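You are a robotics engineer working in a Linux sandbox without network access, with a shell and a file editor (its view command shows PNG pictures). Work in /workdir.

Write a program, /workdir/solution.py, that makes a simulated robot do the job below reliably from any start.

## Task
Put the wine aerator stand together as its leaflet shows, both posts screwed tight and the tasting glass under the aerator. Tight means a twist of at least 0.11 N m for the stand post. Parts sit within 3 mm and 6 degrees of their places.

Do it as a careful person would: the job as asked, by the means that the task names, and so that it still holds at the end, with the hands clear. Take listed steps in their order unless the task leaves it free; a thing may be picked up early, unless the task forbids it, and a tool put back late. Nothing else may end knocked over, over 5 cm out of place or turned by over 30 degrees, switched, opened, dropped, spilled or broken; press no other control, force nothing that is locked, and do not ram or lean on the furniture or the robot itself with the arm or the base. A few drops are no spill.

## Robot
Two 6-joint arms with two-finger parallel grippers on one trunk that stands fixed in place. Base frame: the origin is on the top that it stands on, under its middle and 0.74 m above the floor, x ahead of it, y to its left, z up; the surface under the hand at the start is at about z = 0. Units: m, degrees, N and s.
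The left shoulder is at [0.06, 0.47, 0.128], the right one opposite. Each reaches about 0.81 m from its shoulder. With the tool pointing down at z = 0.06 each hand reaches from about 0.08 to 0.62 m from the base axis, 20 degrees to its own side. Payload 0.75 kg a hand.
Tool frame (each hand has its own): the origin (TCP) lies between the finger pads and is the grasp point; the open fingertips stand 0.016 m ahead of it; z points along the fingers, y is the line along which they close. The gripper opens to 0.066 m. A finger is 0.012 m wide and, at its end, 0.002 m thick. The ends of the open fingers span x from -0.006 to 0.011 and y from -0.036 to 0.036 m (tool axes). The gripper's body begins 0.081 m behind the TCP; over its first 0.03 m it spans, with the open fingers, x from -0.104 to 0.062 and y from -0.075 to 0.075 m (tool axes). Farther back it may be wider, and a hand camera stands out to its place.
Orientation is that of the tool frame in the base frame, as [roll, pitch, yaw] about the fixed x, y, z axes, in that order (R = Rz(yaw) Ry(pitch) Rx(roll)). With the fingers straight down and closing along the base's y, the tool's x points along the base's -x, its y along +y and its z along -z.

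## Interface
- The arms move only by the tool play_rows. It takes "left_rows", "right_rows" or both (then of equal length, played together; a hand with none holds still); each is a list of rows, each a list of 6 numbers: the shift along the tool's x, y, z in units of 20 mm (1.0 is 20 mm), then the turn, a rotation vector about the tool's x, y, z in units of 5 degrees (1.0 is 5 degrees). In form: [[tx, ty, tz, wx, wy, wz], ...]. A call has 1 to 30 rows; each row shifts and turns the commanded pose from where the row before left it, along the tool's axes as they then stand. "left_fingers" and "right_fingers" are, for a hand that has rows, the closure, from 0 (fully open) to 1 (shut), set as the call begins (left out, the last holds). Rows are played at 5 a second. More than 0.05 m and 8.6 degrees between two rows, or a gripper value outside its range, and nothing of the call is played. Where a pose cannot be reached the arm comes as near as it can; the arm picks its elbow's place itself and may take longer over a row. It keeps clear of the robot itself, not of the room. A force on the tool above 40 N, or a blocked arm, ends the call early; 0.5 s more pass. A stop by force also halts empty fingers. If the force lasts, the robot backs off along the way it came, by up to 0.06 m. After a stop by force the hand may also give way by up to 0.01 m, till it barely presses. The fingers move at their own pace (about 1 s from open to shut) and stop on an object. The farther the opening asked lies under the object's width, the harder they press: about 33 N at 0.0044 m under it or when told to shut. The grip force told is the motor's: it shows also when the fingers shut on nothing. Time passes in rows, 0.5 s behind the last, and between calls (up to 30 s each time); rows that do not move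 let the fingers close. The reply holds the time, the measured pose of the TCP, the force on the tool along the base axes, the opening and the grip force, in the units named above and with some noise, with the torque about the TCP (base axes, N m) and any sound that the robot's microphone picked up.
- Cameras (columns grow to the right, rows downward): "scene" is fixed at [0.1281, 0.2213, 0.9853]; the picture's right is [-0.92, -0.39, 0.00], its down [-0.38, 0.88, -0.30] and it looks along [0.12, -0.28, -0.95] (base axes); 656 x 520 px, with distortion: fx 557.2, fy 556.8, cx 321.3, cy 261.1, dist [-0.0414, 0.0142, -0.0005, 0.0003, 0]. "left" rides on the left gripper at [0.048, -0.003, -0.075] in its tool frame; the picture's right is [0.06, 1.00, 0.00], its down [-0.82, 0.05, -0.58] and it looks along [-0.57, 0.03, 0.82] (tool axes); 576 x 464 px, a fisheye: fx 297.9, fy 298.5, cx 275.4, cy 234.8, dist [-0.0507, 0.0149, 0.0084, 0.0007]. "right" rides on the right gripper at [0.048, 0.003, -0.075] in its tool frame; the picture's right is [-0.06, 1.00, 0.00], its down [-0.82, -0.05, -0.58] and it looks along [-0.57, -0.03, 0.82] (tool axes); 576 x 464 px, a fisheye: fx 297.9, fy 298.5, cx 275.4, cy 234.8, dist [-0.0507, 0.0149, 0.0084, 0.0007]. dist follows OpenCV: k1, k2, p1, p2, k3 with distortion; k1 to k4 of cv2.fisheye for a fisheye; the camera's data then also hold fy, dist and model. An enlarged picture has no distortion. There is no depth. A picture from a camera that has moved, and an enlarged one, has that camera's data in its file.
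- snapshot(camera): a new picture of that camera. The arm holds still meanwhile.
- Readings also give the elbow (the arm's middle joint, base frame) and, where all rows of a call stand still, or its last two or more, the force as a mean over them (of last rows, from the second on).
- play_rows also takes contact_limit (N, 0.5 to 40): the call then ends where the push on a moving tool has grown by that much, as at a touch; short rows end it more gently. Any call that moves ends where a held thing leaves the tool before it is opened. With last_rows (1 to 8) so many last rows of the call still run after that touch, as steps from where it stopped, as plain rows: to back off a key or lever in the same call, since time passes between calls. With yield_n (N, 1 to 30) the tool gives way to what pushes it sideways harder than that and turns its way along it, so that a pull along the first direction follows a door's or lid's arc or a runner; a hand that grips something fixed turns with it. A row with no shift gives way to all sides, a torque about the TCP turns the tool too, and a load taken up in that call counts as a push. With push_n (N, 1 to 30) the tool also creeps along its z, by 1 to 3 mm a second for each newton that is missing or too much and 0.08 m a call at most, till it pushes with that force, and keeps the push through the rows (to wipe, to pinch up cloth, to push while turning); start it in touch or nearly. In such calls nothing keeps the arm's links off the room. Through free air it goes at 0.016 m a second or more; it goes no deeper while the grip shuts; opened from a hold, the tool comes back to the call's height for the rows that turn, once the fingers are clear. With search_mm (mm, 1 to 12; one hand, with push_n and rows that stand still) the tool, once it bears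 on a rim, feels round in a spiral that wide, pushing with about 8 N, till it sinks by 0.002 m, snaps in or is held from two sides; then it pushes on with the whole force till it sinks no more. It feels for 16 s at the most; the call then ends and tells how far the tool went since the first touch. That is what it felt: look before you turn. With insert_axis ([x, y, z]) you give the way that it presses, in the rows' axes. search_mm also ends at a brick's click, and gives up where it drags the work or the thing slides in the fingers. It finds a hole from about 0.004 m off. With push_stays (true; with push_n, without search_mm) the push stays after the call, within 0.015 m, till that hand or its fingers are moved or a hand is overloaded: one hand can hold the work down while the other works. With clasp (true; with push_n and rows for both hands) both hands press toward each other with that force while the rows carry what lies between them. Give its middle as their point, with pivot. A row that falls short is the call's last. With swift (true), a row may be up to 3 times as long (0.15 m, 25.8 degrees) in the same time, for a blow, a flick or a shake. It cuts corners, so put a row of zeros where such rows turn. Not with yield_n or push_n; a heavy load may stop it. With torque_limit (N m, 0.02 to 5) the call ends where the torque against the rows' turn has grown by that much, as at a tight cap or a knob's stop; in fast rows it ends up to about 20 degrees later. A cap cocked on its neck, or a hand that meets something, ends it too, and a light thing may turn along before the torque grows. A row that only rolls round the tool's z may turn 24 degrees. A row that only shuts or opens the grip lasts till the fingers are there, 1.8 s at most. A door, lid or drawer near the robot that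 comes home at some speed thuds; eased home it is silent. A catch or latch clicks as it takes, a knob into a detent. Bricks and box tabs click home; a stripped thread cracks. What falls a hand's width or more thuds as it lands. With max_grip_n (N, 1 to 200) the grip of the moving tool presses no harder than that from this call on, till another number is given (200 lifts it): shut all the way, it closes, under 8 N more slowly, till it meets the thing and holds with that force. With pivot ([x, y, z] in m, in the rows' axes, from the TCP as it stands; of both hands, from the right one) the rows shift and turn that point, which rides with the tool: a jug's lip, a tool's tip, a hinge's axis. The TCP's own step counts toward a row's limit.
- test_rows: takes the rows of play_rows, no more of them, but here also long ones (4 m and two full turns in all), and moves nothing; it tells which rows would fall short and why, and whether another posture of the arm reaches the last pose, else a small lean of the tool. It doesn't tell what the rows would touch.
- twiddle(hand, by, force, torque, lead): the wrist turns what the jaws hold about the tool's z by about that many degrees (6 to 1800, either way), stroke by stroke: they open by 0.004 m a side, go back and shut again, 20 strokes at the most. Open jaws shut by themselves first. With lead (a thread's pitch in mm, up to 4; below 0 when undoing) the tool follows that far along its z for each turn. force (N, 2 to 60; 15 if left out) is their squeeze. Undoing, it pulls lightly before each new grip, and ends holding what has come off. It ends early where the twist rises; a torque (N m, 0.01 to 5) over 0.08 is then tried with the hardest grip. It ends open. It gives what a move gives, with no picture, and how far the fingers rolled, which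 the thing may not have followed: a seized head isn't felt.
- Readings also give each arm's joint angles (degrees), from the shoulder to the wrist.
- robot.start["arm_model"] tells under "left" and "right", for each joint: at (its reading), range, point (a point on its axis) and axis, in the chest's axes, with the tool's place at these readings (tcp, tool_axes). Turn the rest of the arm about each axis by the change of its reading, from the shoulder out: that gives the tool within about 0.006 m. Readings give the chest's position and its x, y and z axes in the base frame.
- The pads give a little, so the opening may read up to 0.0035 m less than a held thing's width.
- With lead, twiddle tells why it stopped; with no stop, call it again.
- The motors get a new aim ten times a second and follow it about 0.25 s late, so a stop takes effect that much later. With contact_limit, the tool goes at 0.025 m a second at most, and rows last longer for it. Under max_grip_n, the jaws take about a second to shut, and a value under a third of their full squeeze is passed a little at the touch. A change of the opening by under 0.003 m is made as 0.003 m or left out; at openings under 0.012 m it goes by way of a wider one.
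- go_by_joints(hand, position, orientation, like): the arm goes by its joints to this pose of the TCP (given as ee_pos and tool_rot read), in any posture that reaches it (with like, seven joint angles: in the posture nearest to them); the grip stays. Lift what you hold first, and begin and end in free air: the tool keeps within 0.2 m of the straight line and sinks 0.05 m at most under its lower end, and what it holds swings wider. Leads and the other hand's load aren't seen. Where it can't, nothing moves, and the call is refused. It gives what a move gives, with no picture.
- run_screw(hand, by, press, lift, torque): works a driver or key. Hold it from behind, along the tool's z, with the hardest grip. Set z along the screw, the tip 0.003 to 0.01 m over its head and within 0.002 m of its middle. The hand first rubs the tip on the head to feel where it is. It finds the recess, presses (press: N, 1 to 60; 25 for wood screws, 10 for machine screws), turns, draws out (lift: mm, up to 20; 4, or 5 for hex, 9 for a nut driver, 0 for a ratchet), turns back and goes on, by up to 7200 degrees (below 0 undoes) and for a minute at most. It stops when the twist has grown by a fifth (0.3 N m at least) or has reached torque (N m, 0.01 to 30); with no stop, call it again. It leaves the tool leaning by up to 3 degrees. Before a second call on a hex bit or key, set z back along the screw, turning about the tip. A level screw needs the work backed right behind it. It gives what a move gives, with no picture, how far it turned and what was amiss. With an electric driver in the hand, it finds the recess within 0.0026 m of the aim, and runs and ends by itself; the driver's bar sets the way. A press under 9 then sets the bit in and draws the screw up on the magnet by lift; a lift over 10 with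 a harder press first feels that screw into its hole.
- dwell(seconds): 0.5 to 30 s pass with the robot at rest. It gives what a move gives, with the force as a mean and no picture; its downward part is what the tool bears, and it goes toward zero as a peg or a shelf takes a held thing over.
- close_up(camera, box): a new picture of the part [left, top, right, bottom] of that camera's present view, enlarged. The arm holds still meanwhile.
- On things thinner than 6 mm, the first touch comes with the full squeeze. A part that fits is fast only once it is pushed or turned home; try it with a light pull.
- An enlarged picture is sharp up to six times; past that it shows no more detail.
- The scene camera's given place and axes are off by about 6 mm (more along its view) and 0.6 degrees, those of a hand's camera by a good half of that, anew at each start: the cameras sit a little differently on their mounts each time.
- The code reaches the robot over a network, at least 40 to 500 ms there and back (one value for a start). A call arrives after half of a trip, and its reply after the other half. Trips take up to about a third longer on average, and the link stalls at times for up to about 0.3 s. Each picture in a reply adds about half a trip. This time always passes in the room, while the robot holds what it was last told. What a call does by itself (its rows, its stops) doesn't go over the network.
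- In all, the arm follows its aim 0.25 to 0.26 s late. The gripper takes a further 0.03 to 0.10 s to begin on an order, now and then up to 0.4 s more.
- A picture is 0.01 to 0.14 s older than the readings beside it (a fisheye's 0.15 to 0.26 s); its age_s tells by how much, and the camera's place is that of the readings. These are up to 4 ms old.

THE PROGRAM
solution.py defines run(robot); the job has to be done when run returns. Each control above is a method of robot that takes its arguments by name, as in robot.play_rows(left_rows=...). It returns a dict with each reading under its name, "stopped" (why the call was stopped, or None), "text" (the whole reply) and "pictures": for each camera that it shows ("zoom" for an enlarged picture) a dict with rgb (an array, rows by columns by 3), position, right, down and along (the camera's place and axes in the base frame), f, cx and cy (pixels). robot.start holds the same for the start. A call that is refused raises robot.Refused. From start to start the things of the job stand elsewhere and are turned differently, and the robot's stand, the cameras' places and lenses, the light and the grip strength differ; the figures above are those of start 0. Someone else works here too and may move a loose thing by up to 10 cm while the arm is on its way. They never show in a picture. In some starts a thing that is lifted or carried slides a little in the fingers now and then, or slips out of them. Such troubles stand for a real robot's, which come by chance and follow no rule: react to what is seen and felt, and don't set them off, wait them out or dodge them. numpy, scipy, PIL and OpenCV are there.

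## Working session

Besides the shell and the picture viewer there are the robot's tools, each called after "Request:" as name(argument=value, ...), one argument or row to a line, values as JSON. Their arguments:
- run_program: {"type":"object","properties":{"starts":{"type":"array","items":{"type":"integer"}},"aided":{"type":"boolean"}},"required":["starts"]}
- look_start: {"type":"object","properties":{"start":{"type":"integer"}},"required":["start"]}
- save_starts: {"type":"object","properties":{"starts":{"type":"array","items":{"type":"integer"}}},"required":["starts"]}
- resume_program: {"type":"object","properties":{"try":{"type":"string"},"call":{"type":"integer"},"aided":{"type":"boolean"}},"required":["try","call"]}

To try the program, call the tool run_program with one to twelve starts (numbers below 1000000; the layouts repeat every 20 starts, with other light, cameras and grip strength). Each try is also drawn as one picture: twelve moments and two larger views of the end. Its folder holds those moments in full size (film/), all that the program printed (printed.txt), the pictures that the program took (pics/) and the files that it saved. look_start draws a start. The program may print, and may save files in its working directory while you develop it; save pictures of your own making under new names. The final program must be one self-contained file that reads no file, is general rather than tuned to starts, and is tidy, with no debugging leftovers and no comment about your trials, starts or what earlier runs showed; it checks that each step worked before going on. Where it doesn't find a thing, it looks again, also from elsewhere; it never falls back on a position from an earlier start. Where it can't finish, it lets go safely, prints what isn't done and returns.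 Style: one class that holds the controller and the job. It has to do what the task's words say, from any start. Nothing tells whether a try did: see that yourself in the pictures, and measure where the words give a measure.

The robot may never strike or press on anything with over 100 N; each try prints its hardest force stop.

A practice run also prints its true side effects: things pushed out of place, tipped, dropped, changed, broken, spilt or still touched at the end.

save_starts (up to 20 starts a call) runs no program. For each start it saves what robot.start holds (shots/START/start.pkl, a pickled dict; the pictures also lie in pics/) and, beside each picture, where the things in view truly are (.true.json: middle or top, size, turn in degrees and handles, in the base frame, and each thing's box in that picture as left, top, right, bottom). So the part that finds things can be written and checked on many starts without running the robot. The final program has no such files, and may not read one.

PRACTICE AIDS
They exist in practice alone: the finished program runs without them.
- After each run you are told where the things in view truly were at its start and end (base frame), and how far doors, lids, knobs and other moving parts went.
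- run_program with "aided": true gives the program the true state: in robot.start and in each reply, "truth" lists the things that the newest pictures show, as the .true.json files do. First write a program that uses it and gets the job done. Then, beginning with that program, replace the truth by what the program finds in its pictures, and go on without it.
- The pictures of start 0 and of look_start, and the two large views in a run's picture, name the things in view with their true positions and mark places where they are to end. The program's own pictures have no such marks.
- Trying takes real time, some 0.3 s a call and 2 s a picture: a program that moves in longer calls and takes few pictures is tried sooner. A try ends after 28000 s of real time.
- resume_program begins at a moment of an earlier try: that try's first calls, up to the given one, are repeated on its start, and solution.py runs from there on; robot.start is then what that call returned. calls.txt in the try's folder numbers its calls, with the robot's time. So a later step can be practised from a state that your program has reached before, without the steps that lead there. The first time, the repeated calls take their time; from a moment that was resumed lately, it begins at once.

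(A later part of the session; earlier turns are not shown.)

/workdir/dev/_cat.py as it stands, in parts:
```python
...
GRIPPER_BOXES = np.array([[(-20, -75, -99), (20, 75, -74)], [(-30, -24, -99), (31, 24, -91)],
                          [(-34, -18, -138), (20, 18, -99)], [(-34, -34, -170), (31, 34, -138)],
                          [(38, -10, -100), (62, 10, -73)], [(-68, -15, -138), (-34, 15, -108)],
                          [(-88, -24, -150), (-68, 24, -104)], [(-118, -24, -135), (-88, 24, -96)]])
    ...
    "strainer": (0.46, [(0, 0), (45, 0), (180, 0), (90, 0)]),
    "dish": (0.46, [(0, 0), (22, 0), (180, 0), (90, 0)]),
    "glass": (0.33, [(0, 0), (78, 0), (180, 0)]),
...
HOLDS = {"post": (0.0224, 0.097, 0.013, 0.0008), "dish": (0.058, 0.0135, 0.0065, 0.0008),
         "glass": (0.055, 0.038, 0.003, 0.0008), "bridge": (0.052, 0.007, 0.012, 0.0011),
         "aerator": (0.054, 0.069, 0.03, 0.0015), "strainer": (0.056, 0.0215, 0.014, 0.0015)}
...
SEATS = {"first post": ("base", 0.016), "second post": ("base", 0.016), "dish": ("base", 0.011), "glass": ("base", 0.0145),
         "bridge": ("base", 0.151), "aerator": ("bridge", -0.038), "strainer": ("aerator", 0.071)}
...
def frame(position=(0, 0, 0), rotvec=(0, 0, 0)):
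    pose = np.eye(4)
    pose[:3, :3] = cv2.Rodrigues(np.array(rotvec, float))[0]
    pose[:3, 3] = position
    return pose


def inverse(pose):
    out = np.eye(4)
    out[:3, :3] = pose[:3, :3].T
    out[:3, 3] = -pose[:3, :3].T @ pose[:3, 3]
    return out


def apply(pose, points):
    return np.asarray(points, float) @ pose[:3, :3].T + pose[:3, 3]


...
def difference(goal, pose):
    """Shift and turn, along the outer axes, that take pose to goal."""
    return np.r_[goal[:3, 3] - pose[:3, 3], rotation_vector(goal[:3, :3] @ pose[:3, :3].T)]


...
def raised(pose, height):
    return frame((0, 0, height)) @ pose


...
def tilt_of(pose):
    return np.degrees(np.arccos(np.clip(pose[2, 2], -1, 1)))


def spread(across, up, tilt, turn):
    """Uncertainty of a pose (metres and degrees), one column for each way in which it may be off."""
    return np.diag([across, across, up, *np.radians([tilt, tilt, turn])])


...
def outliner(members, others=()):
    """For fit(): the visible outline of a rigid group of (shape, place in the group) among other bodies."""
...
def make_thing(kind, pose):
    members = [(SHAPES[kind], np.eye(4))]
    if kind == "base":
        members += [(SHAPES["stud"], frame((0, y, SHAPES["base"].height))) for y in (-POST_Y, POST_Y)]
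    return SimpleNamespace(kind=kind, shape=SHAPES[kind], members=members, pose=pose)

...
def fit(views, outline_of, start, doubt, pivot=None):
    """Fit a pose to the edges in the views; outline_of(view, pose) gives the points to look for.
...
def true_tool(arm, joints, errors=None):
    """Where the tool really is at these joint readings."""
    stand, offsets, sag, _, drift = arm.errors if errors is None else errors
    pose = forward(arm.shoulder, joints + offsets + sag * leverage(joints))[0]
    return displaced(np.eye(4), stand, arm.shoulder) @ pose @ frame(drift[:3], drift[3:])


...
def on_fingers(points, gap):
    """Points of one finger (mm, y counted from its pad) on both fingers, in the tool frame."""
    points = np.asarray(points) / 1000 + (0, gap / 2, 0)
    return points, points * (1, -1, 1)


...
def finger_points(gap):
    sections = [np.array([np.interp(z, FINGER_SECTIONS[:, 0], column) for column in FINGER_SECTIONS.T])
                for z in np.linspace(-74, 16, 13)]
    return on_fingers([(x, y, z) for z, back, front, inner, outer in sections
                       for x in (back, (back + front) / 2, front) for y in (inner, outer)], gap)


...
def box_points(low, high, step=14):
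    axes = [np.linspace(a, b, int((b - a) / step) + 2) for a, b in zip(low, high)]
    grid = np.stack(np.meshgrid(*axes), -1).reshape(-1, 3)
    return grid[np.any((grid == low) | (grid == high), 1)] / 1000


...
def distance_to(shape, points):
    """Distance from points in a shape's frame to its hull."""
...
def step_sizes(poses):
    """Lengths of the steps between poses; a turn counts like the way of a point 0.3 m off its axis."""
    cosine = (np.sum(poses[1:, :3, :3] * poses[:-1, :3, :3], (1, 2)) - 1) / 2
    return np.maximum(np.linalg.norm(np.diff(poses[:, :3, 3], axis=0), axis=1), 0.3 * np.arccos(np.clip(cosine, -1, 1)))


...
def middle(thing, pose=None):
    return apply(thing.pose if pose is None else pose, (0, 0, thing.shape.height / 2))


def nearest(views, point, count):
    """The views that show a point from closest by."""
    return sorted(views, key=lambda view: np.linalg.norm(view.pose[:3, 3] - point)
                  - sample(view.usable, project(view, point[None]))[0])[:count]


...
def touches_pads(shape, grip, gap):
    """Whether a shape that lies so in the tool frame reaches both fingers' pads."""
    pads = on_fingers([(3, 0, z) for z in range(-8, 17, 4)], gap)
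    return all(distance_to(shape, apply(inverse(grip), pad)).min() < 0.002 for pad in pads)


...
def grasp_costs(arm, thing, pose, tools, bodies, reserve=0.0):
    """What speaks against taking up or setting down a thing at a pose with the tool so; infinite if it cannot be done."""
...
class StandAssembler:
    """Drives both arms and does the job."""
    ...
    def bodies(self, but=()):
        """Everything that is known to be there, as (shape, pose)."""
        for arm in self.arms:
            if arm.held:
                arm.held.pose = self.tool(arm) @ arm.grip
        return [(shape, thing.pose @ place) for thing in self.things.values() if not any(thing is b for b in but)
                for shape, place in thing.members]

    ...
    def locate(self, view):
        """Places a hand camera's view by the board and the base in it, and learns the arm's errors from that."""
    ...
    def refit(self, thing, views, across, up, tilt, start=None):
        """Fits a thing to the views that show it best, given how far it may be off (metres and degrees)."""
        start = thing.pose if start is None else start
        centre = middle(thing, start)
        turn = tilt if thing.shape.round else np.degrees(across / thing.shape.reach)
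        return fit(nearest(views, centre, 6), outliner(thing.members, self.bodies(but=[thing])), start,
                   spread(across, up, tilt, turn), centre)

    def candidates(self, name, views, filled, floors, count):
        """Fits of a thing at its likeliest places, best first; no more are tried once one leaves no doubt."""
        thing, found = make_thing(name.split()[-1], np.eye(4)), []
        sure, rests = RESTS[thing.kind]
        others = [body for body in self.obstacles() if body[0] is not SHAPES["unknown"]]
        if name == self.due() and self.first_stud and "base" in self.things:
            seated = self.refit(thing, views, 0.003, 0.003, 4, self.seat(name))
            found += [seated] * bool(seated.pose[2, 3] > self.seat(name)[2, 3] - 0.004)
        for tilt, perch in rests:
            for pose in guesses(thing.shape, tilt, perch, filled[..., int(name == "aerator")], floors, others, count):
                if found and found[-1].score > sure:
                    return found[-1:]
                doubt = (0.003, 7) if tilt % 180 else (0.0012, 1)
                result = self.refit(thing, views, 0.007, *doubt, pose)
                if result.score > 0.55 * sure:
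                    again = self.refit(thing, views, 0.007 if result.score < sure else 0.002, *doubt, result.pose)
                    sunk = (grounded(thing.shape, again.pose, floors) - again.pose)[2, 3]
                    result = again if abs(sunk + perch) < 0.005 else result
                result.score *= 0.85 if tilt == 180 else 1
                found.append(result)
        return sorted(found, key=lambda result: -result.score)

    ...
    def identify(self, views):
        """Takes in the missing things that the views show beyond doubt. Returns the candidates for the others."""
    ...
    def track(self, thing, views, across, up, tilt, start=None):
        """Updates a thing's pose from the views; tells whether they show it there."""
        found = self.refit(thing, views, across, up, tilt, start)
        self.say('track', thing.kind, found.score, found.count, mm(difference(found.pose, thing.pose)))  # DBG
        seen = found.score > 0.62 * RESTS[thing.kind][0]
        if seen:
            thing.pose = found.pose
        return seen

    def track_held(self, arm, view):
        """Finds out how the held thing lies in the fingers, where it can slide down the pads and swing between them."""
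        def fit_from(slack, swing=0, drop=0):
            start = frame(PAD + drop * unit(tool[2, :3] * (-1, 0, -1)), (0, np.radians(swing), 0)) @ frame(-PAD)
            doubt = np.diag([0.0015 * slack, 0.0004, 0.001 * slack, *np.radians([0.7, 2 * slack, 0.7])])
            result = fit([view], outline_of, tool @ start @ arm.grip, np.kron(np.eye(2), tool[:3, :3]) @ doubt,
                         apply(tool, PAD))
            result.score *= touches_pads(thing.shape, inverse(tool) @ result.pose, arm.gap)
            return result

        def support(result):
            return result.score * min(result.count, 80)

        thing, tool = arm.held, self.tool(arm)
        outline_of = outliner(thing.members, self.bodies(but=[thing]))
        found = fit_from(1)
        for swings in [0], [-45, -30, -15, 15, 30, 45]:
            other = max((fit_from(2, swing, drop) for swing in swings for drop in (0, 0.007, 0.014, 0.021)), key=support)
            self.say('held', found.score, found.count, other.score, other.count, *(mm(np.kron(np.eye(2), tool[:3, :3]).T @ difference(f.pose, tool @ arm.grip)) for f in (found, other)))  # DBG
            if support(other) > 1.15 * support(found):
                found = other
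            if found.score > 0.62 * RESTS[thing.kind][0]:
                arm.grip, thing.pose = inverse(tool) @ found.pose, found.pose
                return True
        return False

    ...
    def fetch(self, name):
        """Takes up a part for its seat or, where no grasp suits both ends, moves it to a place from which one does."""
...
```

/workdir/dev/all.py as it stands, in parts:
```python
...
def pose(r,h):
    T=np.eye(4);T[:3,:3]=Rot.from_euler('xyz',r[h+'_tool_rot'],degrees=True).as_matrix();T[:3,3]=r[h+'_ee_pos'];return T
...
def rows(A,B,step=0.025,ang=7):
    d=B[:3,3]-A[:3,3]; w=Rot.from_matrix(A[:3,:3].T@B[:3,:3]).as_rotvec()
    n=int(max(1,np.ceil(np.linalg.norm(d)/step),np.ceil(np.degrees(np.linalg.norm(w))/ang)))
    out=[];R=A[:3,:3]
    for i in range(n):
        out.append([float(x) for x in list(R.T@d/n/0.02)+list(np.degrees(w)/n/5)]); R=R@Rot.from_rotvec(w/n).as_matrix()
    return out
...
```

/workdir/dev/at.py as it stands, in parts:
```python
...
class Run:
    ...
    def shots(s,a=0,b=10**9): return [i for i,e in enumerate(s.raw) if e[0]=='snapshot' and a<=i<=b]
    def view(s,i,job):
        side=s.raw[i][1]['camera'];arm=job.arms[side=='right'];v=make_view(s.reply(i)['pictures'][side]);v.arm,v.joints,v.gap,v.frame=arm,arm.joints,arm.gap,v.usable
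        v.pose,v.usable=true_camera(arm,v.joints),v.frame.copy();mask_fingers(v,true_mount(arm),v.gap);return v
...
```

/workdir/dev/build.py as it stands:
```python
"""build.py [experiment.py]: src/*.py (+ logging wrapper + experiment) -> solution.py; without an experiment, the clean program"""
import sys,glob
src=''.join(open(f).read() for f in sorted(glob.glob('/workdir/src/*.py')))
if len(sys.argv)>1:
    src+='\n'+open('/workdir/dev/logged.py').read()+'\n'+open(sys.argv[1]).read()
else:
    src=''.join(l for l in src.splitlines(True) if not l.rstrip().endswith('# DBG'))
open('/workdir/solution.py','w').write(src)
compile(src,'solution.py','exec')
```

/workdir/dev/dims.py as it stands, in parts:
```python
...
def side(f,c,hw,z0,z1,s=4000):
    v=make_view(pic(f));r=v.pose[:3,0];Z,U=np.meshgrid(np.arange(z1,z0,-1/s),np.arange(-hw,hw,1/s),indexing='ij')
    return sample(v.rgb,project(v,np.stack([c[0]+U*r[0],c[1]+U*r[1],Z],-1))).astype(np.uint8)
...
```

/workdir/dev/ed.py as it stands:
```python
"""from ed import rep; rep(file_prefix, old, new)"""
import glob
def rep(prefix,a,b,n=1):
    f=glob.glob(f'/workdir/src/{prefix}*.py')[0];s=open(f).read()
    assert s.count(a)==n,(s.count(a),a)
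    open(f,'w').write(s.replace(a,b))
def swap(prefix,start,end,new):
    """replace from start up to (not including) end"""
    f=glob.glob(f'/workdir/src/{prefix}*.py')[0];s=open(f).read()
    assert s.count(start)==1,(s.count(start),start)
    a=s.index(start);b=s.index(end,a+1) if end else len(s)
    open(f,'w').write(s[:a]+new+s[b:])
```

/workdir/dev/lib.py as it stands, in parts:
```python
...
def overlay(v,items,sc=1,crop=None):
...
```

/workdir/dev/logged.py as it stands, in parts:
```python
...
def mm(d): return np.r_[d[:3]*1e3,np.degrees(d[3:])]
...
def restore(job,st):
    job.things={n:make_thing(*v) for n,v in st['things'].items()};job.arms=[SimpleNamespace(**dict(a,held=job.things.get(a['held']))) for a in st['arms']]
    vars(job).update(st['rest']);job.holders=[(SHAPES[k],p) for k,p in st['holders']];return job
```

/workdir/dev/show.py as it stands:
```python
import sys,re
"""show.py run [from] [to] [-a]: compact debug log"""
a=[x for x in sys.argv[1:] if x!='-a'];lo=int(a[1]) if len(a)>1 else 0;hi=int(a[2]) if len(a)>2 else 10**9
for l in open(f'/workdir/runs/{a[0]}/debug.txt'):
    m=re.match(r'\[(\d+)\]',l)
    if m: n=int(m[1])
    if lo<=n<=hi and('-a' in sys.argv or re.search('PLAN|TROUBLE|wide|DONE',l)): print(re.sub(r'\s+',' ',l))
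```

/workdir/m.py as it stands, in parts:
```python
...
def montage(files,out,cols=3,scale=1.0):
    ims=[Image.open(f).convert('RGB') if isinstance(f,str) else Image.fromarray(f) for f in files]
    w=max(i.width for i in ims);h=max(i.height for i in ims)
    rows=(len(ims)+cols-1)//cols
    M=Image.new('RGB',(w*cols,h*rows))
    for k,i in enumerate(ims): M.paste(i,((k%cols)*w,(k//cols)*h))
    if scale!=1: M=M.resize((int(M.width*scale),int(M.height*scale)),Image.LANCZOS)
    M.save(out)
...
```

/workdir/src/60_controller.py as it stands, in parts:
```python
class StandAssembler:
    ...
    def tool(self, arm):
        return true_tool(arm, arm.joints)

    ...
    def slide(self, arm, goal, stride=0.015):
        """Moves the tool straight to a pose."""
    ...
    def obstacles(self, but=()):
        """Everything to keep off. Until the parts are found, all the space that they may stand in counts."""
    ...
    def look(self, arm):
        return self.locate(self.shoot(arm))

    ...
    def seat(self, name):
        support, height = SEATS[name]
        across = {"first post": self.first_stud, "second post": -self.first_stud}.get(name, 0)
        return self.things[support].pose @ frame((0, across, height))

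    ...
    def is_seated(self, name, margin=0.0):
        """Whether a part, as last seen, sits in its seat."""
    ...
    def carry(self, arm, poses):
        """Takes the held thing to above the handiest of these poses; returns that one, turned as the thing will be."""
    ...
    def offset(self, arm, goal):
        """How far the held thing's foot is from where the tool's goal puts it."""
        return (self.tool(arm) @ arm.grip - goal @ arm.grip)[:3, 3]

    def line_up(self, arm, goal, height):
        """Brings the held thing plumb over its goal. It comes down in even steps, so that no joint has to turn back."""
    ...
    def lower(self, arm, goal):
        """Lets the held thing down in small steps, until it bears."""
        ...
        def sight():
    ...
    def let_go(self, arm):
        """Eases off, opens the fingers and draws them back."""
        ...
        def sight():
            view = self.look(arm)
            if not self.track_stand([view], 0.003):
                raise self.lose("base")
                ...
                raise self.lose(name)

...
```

```bash
cd /workdir/dev; export OMP_NUM_THREADS=1; python3 - <<'E'
from ed import rep,swap
rep('60','''        return fit(nearest(views, centre, 6), outliner(thing.members, self.bodies(but=[thing])), start,
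                   spread(across, up, tilt, turn), centre)
''','''        views = nearest(views, centre, 6)
        found = fit(views, outliner(thing.members, self.bodies(but=[thing])), start, spread(across, up, tilt, turn), centre)
        found.score *= min(found.count / (20 + 15 * len(views)), 1)
        return found
''')
rep('60','''        """Updates a thing's pose from the views; tells whether they show it there."""
        found = self.refit(thing, views, across, up, tilt, start)
''','''        """Updates a thing's pose from the views; tells whether they show it there. A loose dish may lie either way up."""
        starts = [thing.pose if start is None else start]
        if thing.kind == "dish" and "dish" not in self.placed:
            starts.append(starts[0] @ frame((0, 0, thing.shape.height), (0, np.pi, 0)))
        found = max((self.refit(thing, views, across, up, tilt, pose) for pose in starts),
                    key=lambda result: result.score * result.count ** 0.4)
''')
rep('60','result.score *= 0.85 if tilt == 180 else 1','result.score *= 0.85 if tilt > 120 else 1')
rep('00','"dish": (0.46, [(0, 0), (22, 0), (180, 0), (90, 0)]),','"dish": (0.46, [(0, 0), (22, 0), (180, 0), (158, 0), (90, 0)]),')
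rep('55','''    """Whether a shape that lies so in the tool frame reaches both fingers' pads."""
    pads = on_fingers([(3, 0, z) for z in range(-8, 17, 4)], gap)
    return all(distance_to(shape, apply(inverse(grip), pad)).min() < 0.002 for pad in pads)
''','''    """Whether a shape that lies so in the tool frame reaches both fingers' pads, and does not go through them."""
    def distances(depth):
        return [distance_to(shape, apply(inverse(grip), pad)).min()
                for pad in on_fingers([(3, depth, z) for z in range(-8, 17, 4)], gap)]

    return max(distances(0)) < 0.002 and min(distances(5)) > 0
''')
rep('60','''        found = fit_from(1)
        for swings in [0], [-45, -30, -15, 15, 30, 45]:
            other = max((fit_from(2, swing, drop) for swing in swings for drop in (0, 0.007, 0.014, 0.021)), key=support)
''','''        drops = [drop for drop in 0.007 * np.arange(-3, 8) if 0 < HOLDS[thing.kind][1] + drop < thing.shape.height + 0.005]
        found = fit_from(1)
        for swings in [0], [-45, -30, -15, 15, 30, 45]:
            other = max((fit_from(2, swing, drop) for swing in swings for drop in drops), key=support)
''')
E
python3 - <<'E'
from at import *
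R=Run('024_start43');ims=[]
for n in (64,70,600):
    i=R.shots(0,n)[-1];job=R.job(97 if n<100 else 609);j2=R.job(i);v=R.view(i,j2)
    ims.append(overlay(v,[(outliner(t.members,job.bodies(but=[t])),t.pose) for n,t in job.things.items()],1.0))
for c in (97,609):
    job=R.job(c);print({n:(middle(t).round(3),t.pose[:3,2].round(2)) for n,t in job.things.items() if t.kind in('post','base','dish','glass')})
montage(ims,'/workdir/v/a.png',3,1)
E
```

```text
{'second post': (array([0.42, 0.17, 0.08]), array([-0., -0.,  1.])), 'dish': (array([0.3 , 0.18, 0.02]), array([0., 0., 1.])), 'glass': (array([0.19, 0.14, 0.05]), array([ 0., -0.,  1.])), 'base': (array([ 0.33, -0.  ,  0.02]), array([0., 0., 1.]))}
{'dish': (array([0.29, 0.18, 0.02]), array([0., 0., 1.])), 'glass': (array([0.19, 0.15, 0.05]), array([ 0., -0.,  1.])), 'base': (array([ 0.33, -0.  ,  0.02]), array([0., 0., 1.])), 'first post': (array([ 0.33, -0.07,  0.1 ]), array([0., 0., 1.]))}
```

View /workdir/v/a.png

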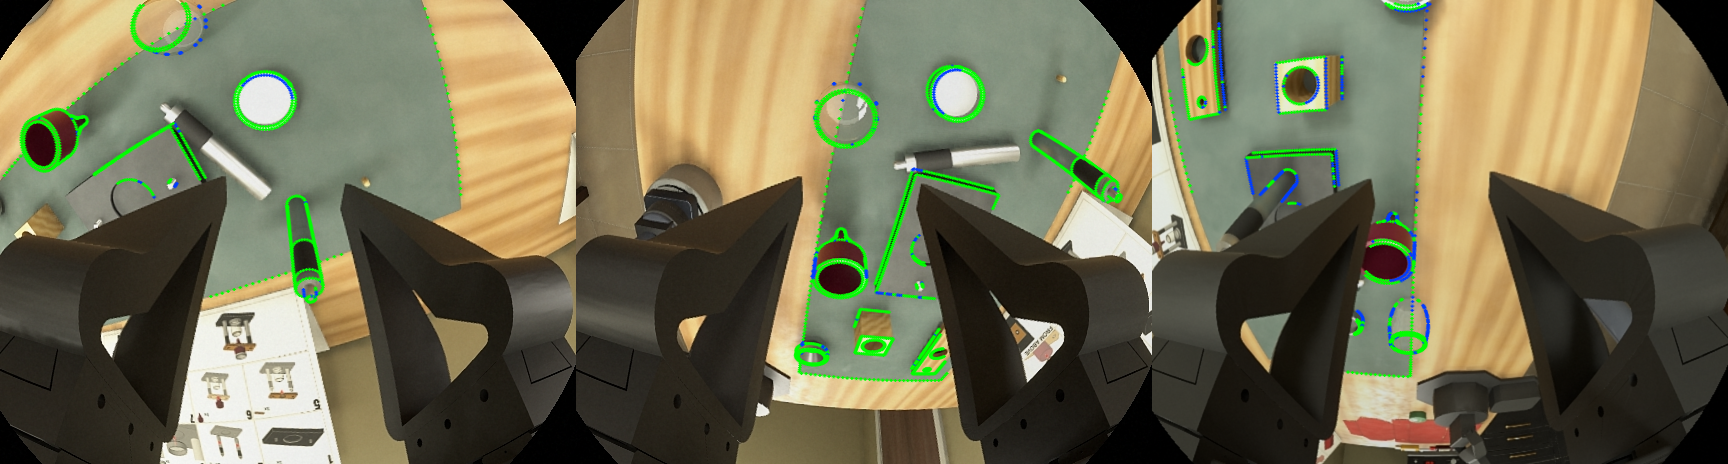

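```bash
cd /workdir/dev; export OMP_NUM_THREADS=1; python3 - <<'E'
from ed import rep,swap
rep('00','''SPARE_SPOTS = {"bridge": [(0, 0.002), (-0.03, 0.002), (0.03, 0.002)], "dish": [(0, -0.009)], "strainer": [(0, -0.005)]}''',
'''SPARE_SPOTS = {"bridge": [(0, 0.002), (-0.03, 0.002), (0.03, 0.002)], "dish": [(0, -0.009)], "strainer": [(0, -0.005)],
               "post": [(0, 0.025), (0, -0.03), (0, -0.06)]}''')
E
python3 show.py 024_start57 528 640 -a | grep -v "held" | cut -c1-110 | awk '/line/{l=$0;next} {if(l){print l;l=""};print}' | head -90
```

```text
[528] track dish 0.64 165 [ 0.1 0.28 -0.13 0.07 0.05 0.2 ] 
[528] SEAT dish [ 6.47 221.63 -10.74] 0.0 123.99 
[528] SEAT dish [ 6.47 221.63 -10.74] 0.0 123.99 
[528] PLAN dish L 0.0 2.34 True 
[532] track dish 0.64 164 [ 0.23 0.02 -0.07 0. 0. 0. ] 
[534] at grasp [ 0.64 -0.62 -0.32 -0.32 -0.19 0.05] 
[535] gap 0.0564 
[542] stand 0.59 333 [-0.01 -0.01 0. -0. -0. 0.02] 
[545] stand 0.57 323 [-0. 0. 0. 0. 0. -0.01] 
[553] line [-0.74 -0.25 9.13] 
[554] lower 6.7 [-1.05 -1.19 6.92] 
[555] lower 4.3 [-1.53 -1.41 5.21] 
[556] lower 1.9 [-1.25 -1.18 4.82] 
[557] lower -0.6 [-0.44 -1.02 3.71] 
[558] lower -3.0 [-0.18 -0.42 2.11] 
[560] stand 0.53 273 [-0.01 -0.02 0. -0. -0. 0.02] 
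[560] SEAT dish [-0.09 -0.32 2.34] 3.33 109.96 
[563] stand 0.59 323 [-0.01 -0. 0. -0. -0. 0.02] 
[579] line [ 0.09 -0.15 9.16] 
[580] lower 6.7 [-0.83 -0.95 3.23] 
[581] lower 4.3 [-0.92 -1.46 4.73] 
[582] lower 1.9 [-0.06 -1.92 4.03] 
[583] lower -0.6 [-0.66 -1.6 1.93] 
[584] lower -3.0 [-0.66 -1.6 1.83] 
[586] stand 0.51 258 [-0.83 -1.52 0. -0. -0. 1.07] 
[586] SEAT dish [0.61 0.13 2.01] 3.22 108.8 
[589] stand 0.52 285 [-2.02 -5.58 0. -0. -0. 2.64] 
[605] line [-0.4 -0.95 7.5 ] 
[606] lower 4.9 [-0.23 -0.39 5.11] 
[607] lower 2.2 [-0.23 -0.39 5.11] 
[608] lower -0.4 [-0.16 -0.47 5.09] 
[610] stand 0.25 239 [-3.7 0.72 0. -0. -0. 0.19] 
[610] stand wide 0.51 258 [ -5.78 -10.27 0. -0. -0. 6.01] 
[610] SEAT dish [7.26 8.56 4.95] 0.46 104.07 
[613] stand 0.52 273 [-0.22 -4.82 0. -0. -0. 1.64] 
[629] line [-0.35 -0.73 7.28] 
[630] lower 4.7 [-0.52 -0.43 5.28] 
[631] lower 2.1 [-0.25 -0.56 5.19] 
[632] lower -0.4 [-0.07 -0.79 5.07] 
[634] stand 0.31 240 [ 0.74 -6.5 0. -0. -0. 0.33] 
[634] stand wide 0.51 257 [-0.03 -9.63 0. -0. -0. 2.38] 
[634] SEAT dish [2.12 8.54 5.19] 0.21 107.53 
[634] TROUBLE the left arm cannot reach far enough 
[635] SEAT dish [2.1 8.34 5.2 ] 0.32 107.52 
```

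```bash
cd /workdir/dev; export OMP_NUM_THREADS=1; cat > t28.py <<'E'
"""clearance between gripper and posts while the dish is put"""
from at import *
import glob,os
np.set_printoptions(precision=1)
for run in sys.argv[1:]:
    R=Run(run);rows=[];b0=None
    for i,st in R.states.items():
        a=[a for a in st['arms'] if a['held']=='dish']
        if not a: continue
        job=restore(StandAssembler.__new__(StandAssembler),st);arm=next(a for a in job.arms if a.held)
        if 'base' not in job.things: continue
        T=true_tool(arm,arm.joints);B=job.things['base'].pose;L=inverse(B)@T
        if np.hypot(*L[:2,3])>.015 or L[2,3]>.06: continue
        b0=B if b0 is None else b0
        pts=np.vstack([box_points(l,h,3) for l,h in GRIPPER_BOXES]+list(finger_points(arm.gap)))
        cl=[]
        for n in('first post','second post'):
            p=job.things[n];d=distance_to(p.shape,apply(inverse(p.pose)@T,pts));cl.append((round(d.min()*1e3,1),(pts[d.argmin()]*1e3).round()))
        rows.append((i,arm.side[0],np.degrees(np.arctan2(L[1,0],L[0,0])).round(),round(180-tilt_of(L),1),cl,np.degrees(arm.joints).round()))
    if rows:
        r=min(rows,key=lambda r:min(c[0] for c in r[4]));print(run,len(rows),*r,'drag',mm(difference(B,b0))[[0,1,5]])
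E
python3 t28.py $(ls ../runs | grep -E "^02[234]")
```

```text
022_start10 17 326 l -125.0 1.0 [(np.float32(14.6), array([ 57., -10., -78.])), (np.float32(5.1), array([-31.,  36., -74.]))] [ -64.   52.   41.    1.   86. -121.] drag [ 0.  0. -0.]
022_start13 116 328 l 125.0 3.5 [(np.float32(0.0), array([-31., -36., -74.])), (np.float32(18.3), array([ 62.,  10., -73.]))] [-61.  47.  50.  -1.  86.  -6.] drag [-6.2 -6.6  4.9]
022_start14 13 363 l 125.0 0.5 [(np.float32(4.8), array([-31., -36., -74.])), (np.float32(13.9), array([ 57.,  10., -73.]))] [-62.  41.  59.   1.  78.  -4.] drag [ 0.  0. -0.]
022_start15 79 373 l 125.0 3.7 [(np.float32(0.0), array([-31., -36., -74.])), (np.float32(15.0), array([ 62.,  10., -73.]))] [-60.  38.  67.   3.  78.  -7.] drag [-5.3 -6.4  4.8]
022_start17 25 347 l 125.0 0.3 [(np.float32(5.0), array([-31., -35., -59.])), (np.float32(14.6), array([  54.,   10., -100.]))] [-61.  43.  56.  -1.  81.  -7.] drag [-0.  -0.1  0.1]
022_start18 23 340 l 125.0 0.7 [(np.float32(4.1), array([-31., -35., -59.])), (np.float32(15.5), array([ 57.,  10., -78.]))] [-60.  43.  56.  -2.  82.  -1.] drag [-0. -0. -0.]
022_start2 26 356 r -125.0 0.3 [(np.float32(13.4), array([  54.,  -10., -100.])), (np.float32(5.9), array([-31.,  37., -74.]))] [66. 39. 63. -1. 79.  9.] drag [-0.  -0.   0.1]
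022_start4 26 377 r -125.0 0.5 [(np.float32(15.3), array([ 31., -24., -99.])), (np.float32(5.9), array([-31.,  35., -59.]))] [58. 33. 74. -1. 72. -1.] drag [-0.  0. -0.]
022_start5 26 354 l 125.0 0.4 [(np.float32(5.4), array([-31., -36., -74.])), (np.float32(15.0), array([ 57.,  10., -76.]))] [-58.  45.  52.  -3.  88.  -2.] drag [-0.  0. -0.]
022_start6 26 335 r -120.0 0.9 [(np.float32(11.8), array([ 57., -10., -73.])), (np.float32(3.6), array([ -51.,   15., -108.]))] [60. 35. 73. -4. 73. -2.] drag [0. 0. 0.]
022_start7 26 354 l 59.0 0.1 [(np.float32(4.9), array([ -51.,   15., -111.])), (np.float32(11.7), array([ 59., -10., -95.]))] [-61.  42.  61.  -2.  75.  62.] drag [0. 0. 0.]
022_start9 13 425 r -120.0 0.5 [(np.float32(10.1), array([ 59., -10., -78.])), (np.float32(5.2), array([ -51.,   15., -108.]))] [66. 38. 66. -3. 77.  7.] drag [-0.  0.  0.]
023_start20 38 398 l 60.0 1.7 [(np.float32(4.6), array([ -48.,   15., -111.])), (np.float32(10.5), array([ 59., -10., -73.]))] [-61.  44.  56.   0.  80.  61.] drag [0.  0.  0.1]
023_start21 15 337 r -126.0 0.5 [(np.float32(12.7), array([ 54., -10., -95.])), (np.float32(5.6), array([-31.,  36., -66.]))] [61. 42. 57. -0. 80.  4.] drag [-0.  0.  0.]
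023_start23 48 409 l 60.0 0.9 [(np.float32(3.7), array([ -51.,   15., -113.])), (np.float32(11.4), array([ 59., -10., -73.]))] [-59.  44.  58.  -1.  83.  67.] drag [-0.   0.1  0.1]
023_start24 22 365 r -125.0 0.1 [(np.float32(15.1), array([ 57., -10., -78.])), (np.float32(4.7), array([-31.,  35., -59.]))] [58. 33. 74. -1. 74.  1.] drag [ 0. -0.  0.]
023_start28 26 346 l 60.0 1.6 [(np.float32(3.9), array([ -48.,   15., -116.])), (np.float32(11.6), array([ 59., -10., -76.]))] [-62.  43.  60.   0.  77.  61.] drag [0. 0. 0.]
023_start29 27 360 r -124.0 0.6 [(np.float32(15.4), array([ 57., -10., -73.])), (np.float32(5.1), array([-31.,  35., -59.]))] [66. 38. 67. -3. 76. 11.] drag [-0.  0. -0.]
023_start31 22 339 l 120.0 0.9 [(np.float32(4.8), array([ -48.,  -15., -116.])), (np.float32(10.6), array([ 59.,  10., -73.]))] [-60.  43.  59.  -2.  78.  -0.] drag [ 0. -0.  0.]
023_start32 14 371 r -125.0 0.2 [(np.float32(15.2), array([ 54., -10., -97.])), (np.float32(5.1), array([-31.,  36., -74.]))] [60. 33. 76. -4. 69.  5.] drag [-0.  0. -0.]
023_start33 36 341 l 60.0 1.6 [(np.float32(1.6), array([ -51.,   15., -111.])), (np.float32(12.6), array([ 57., -10., -73.]))] [-60.  43.  58.  -2.  80.  59.] drag [0.  0.  0.1]
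023_start35 22 319 l 125.0 0.2 [(np.float32(4.7), array([-31., -36., -74.])), (np.float32(15.7), array([ 54.,  10., -78.]))] [-59.  33.  74.   3.  73.  -9.] drag [-0.  -0.1  0. ]
023_start36 14 392 l 120.0 0.8 [(np.float32(4.7), array([ -51.,  -15., -111.])), (np.float32(10.5), array([  59.,   10., -100.]))] [-67.  39.  67.   2.  75.  -7.] drag [ 0.   0.1 -0. ]
023_start39 27 382 l 125.0 0.3 [(np.float32(4.0), array([-31., -35., -59.])), (np.float32(15.3), array([  57.,   10., -100.]))] [-59.  42.  57.  -5.  81.  -0.] drag [-0.  -0.1  0.1]
024_start42 15 563 l 120.0 0.1 [(np.float32(5.4), array([ -51.,  -15., -108.])), (np.float32(10.6), array([  57.,   10., -100.]))] [-65.  36.  69.  -5.  73.  -7.] drag [ 0.  0. -0.]
024_start45 19 1032 l 59.0 0.8 [(np.float32(4.5), array([-31.,  35., -59.])), (np.float32(11.5), array([ 62., -10., -92.]))] [-59.  44.  52.  -2.  88.  63.] drag [ 0. -0. -0.]
024_start46 22 596 r -125.0 0.3 [(np.float32(14.3), array([  54.,  -10., -100.])), (np.float32(5.4), array([-31.,  36., -74.]))] [59. 34. 74. -4. 72.  3.] drag [-0.  -0.   0.1]
024_start47 15 480 l 59.0 0.8 [(np.float32(5.0), array([-31.,  35., -59.])), (np.float32(11.6), array([ 62., -10., -97.]))] [-62.  39.  62.  -1.  76.  64.] drag [-0. -0. -0.]
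024_start50 18 562 r -124.0 0.2 [(np.float32(16.5), array([ 57., -10., -73.])), (np.float32(5.6), array([-31.,  35., -59.]))] [57. 33. 73.  2. 75. -1.] drag [-0.  0.  0.]
024_start54 19 468 l 60.0 0.1 [(np.float32(4.7), array([ -51.,   15., -116.])), (np.float32(10.8), array([ 57., -10., -73.]))] [-62.  42.  61.   0.  75.  60.] drag [-0.  0.  0.]
024_start57 110 586 l 120.0 7.4 [(np.float32(0.0), array([-30., -24., -99.])), (np.float32(12.3), array([ 62.,  10., -73.]))] [-61.  49.  45.  -1.  93.  -6.] drag [ -8.9 -31.9  13.8]
```

```bash
cd /workdir/dev; export OMP_NUM_THREADS=1; python3 - <<'E'
from ed import rep,swap
swap('60','''        support, depth = SEATS[name][0], HOLDS[arm.held.kind][2]
''','''        self.let_go(arm)
        views = [self.look(arm)]''','''        def has_room():
            costs = grasp_costs(arm, arm.held, goal @ arm.grip, goal[None], self.obstacles(but=[arm.held]), -0.0005)
            return np.isfinite(costs[0]) and step_sizes(np.array([grip, arm.grip]))[0] < 0.015

        support, depth, goal = SEATS[name][0], HOLDS[arm.held.kind][2], None
        for _ in range(14):
            if goal is None or not has_room():
                grip = arm.grip
                turn = inverse(self.seat(name)) @ self.carry(arm, [self.seat(name)])
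                goal = sight()
            if has_room():
                self.slide(arm, raised(goal, depth + 0.012), 0.008)
                goal = sight()
            if has_room():
                self.line_up(arm, goal, depth + 0.002)
                self.lower(arm, goal)
                goal = sight()
                if self.is_seated(name):
                    break
                self.slide(arm, raised(self.tool(arm), max(depth + 0.008 - self.offset(arm, goal)[2], 0.006)), 0.008)
                arm.pressing = False
        else:
            raise RuntimeError(f"the {name} does not go into its seat")
''')
E
sed -n '/    def put/,/    def set_down/p' ../src/60_controller.py
(time python3 mock.py 0 2 1) > /tmp/a0 2>&1 & (time python3 mock.py 1 2 1) > /tmp/a1 2>&1; wait; cat /tmp/a0 /tmp/a1 | cut -c1-200
```

```text
    def put(self, arm, name):
        """Sets the held part into its seat, and lets go of it once it is seen to sit there."""
        def sight():
            view = self.look(arm)
            if not self.track_stand([view]) and not arm.pressing:
                raise self.lose("base")
            if support != "base":
                self.track(self.things[support], [view], 0.001, 0, 0)
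            if not self.track_held(arm, view):
                raise RuntimeError(f"the {name} cannot be made out in the fingers")
            return self.seat(name) @ turn @ inverse(arm.grip)

        def has_room():
            costs = grasp_costs(arm, arm.held, goal @ arm.grip, goal[None], self.obstacles(but=[arm.held]), -0.0005)
            return np.isfinite(costs[0]) and step_sizes(np.array([grip, arm.grip]))[0] < 0.015

        support, depth, goal = SEATS[name][0], HOLDS[arm.held.kind][2], None
        for _ in range(14):
            if goal is None or not has_room():
                grip = arm.grip
                turn = inverse(self.seat(name)) @ self.carry(arm, [self.seat(name)])
                goal = sight()
            if has_room():
                self.slide(arm, raised(goal, depth + 0.012), 0.008)
                goal = sight()
            if has_room():
                self.line_up(arm, goal, depth + 0.002)
                self.lower(arm, goal)
                goal = sight()
                if self.is_seated(name):
                    break
                self.slide(arm, raised(self.tool(arm), max(depth + 0.008 - self.offset(arm, goal)[2], 0.006)), 0.008)
                arm.pressing = False
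        else:
            raise RuntimeError(f"the {name} does not go into its seat")
        self.let_go(arm)
        views = [self.look(arm)]
        if name == "glass":
            views += self.inspect(arm, middle(self.things[name]), 2, 0.11)
        self.track_stand(views)
        if not self.track(self.things[name], views, 0.0015, 0.0007, 1.5):
            raise self.lose(name)

    def set_down(self, arm, poses):
 0 22s ok fir L20 0.1 | sec L0 0.0 | dis L0 0.8 | gla L0 0.3 | bri R20 0.2 | aer R30 0.6 | str R20 0.9
 2 24s ok fir L20 0.1 | sec L0 0.0 | dis L0 0.8 | gla L0 0.2 | bri R10 0.1 | aer R20 0.1 | str L20 0.8
 4 34s ok fir L30 0.2 | sec L10 0.0 | (range [ -62.   41.   33.    1.  105. -116.]) | (range [ -62.   41.   33.    1.  105. -116.]) | (range [ -62.   41.   33.    1.  105. -116.]) | dis R30 via [ 0.43
 6 22s ok fir L30 0.2 | sec L10 0.0 | dis R0 0.8 | gla R0 0.2 | bri R0 0.0 | aer R10 0.1 | str R10 0.8
 8 21s ok fir L20 0.1 | sec L0 0.0 | dis L0 0.9 | gla L0 0.2 | bri R20 0.1 | aer L20 0.2 | str R20 0.9
10 27s ok fir L30 0.2 | sec L10 0.0 | dis R20 via [ 0.43 -0.09]/0 2.4 | dis R0 0.8 | gla R0 0.2 | bri R0 0.1 | aer R10 0.1 | str R10 0.8
12 36s ok fir L30 0.2 | sec L10 0.0 | (range [ -59.   42.   31.   -4.  107. -116.]) | (range [ -59.   42.   32.   -4.  106. -116.]) | (range [ -59.   42.   31.   -4.  107. -116.]) | dis R20 via [ 0.43
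14 24s ok fir L20 0.1 | sec L0 0.0 | dis L0 0.8 | gla L0 0.2 | bri R20 0.1 | aer R20 0.2 | str L20 0.8
16 62s ok fir L20 0.1 | sec L0 0.0 | dis L0 0.8 | gla L130 via [0.21 0.23]/78 5.5 | gla L20 via [0.17 0.16]/0 2.3 | gla L0 0.2 | bri R10 0.1 | aer R20 0.1 | str R10 0.9
18 23s ok fir L20 0.1 | sec L0 0.0 | dis L0 0.8 | gla L0 0.3 | bri R20 0.1 | aer L30 0.3 | str R20 0.9

real	4m55.622s
user	4m42.278s
sys	0m11.393s
 1 21s ok fir L20 0.1 | sec L0 0.0 | dis L0 0.8 | gla L50 2.3 | bri R20 0.2 | aer L20 0.2 | str R20 0.9
 3 24s ok fir L20 0.1 | sec L0 0.0 | dis L0 0.8 | gla L0 0.2 | bri R10 0.1 | aer L20 0.2 | str R20 0.9
 5 25s ok fir L20 0.1 | sec L0 0.0 | dis L0 0.8 | gla L0 0.3 | bri R10 0.1 | aer R20 0.2 | str R20 0.9
 7 20s ok fir L20 0.1 | sec L0 0.0 | dis L0 0.8 | gla L0 0.2 | bri R20 0.2 | aer R20 0.2 | str R20 0.9
 9 31s ok fir L20 0.1 | sec L0 0.0 | dis R10 via [ 0.28 -0.32]/0 2.4 | dis R0 0.8 | gla L0 0.2 | bri R10 0.1 | aer R20 0.2 | str R20 0.9
11 21s ok fir L20 0.1 | sec L0 0.0 | dis L0 0.8 | gla L0 0.2 | bri R10 0.1 | aer R20 0.2 | str R20 0.9
13 22s ok fir L20 0.1 | sec L0 0.0 | dis L0 0.9 | gla L0 0.2 | bri R20 0.1 | aer L20 0.2 | str R20 0.9
15 23s ok fir L10 0.0 | sec L0 0.0 | dis L0 0.8 | gla L0 0.2 | bri R30 0.3 | aer R30 0.4 | str R30 1.1
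17 22s ok fir L20 0.1 | sec L0 0.0 | dis L0 0.8 | gla L0 0.3 | bri R20 0.1 | aer R20 0.4 | str R20 0.9
19 23s ok fir L20 0.1 | sec L0 0.0 | dis L0 0.8 | gla L0 0.3 | bri R20 0.1 | aer R20 0.2 | str R20 0.9

real	3m52.401s
user	3m37.808s
sys	0m10.704s
```

```bash
cd /workdir/dev; export OMP_NUM_THREADS=1; (timeout 560 python3 mock2.py 8 first_post:90 -v) > /tmp/a0 2>&1 & (timeout 560 python3 - <<'E'
from at import *
R=Run('024_start43')
job=R.job(97);job.say=lambda *a:print(*a)
views=[]
th=job.things['first post']=make_thing('post',np.eye(4))
tr=[t for i in range(60,98) for t in R.raw[i][2].get('truth',[]) if 'post' in t['name'] and t['centre'][2]<.05][-1];print(tr)
views=[R.view(i,R.job(i)) for i in R.shots(57,97)]
for v in views: v.arm=job.arms[v.arm.side=='right'];job.locate(v)
del job.things['first post']
job.identify(views);print(middle(job.things['first post']),tilt_of(job.things['first post'].pose))
job.pick=lambda *a:None;job.set_down=lambda *a:None
t0=time.time();job.fetch('first post');print(time.time()-t0)
E
) > /tmp/a1 2>&1; wait; cat /tmp/a0 /tmp/a1 | cut -c1-220
```

```text
    3 [0.49 0.1  0.02] 22s ok fir L70 2.3
   10 [0.34 0.08 0.02] 3s ok fir L50 0.7
   17 [0.45 0.05 0.02] 31s ok fir L120 via [0.26 0.23]/90 2.6 | fir L50 0.5
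    4 [0.4  0.05 0.02] 29s ok fir L100 via [0.24 0.31]/90 2.6 | fir L50 0.5
   11 [0.37 0.12 0.02] 4s ok fir L70 1.9
   18 [0.44 0.07 0.02] 5s ok fir L60 0.9
    5 [0.37 0.13 0.02] 30s ok fir L120 via [0.47 0.17]/90 2.8 | fir R50 0.6
   12 [ 0.43 -0.1   0.02] 4s ok fir L40 1.1
first_post:90 8 / 8 []
{'name': 'stand post', 'centre': [0.313, 0.119, 0.021], 'size': [0.022, 0.022, 0.147], 'yaw': -68.0, 'tilt': 90, 'foot_top_z': [0.005, 0.036]}
[0.32 0.12 0.02] 89.89287623835347
PLAN first post L 70.0 6.069625156014952 True
21.07107448577881
```

```bash
cd /workdir/dev; python3 build.py drops.py; cp -r ../src /tmp/src_025
```

```text
(no output)
```

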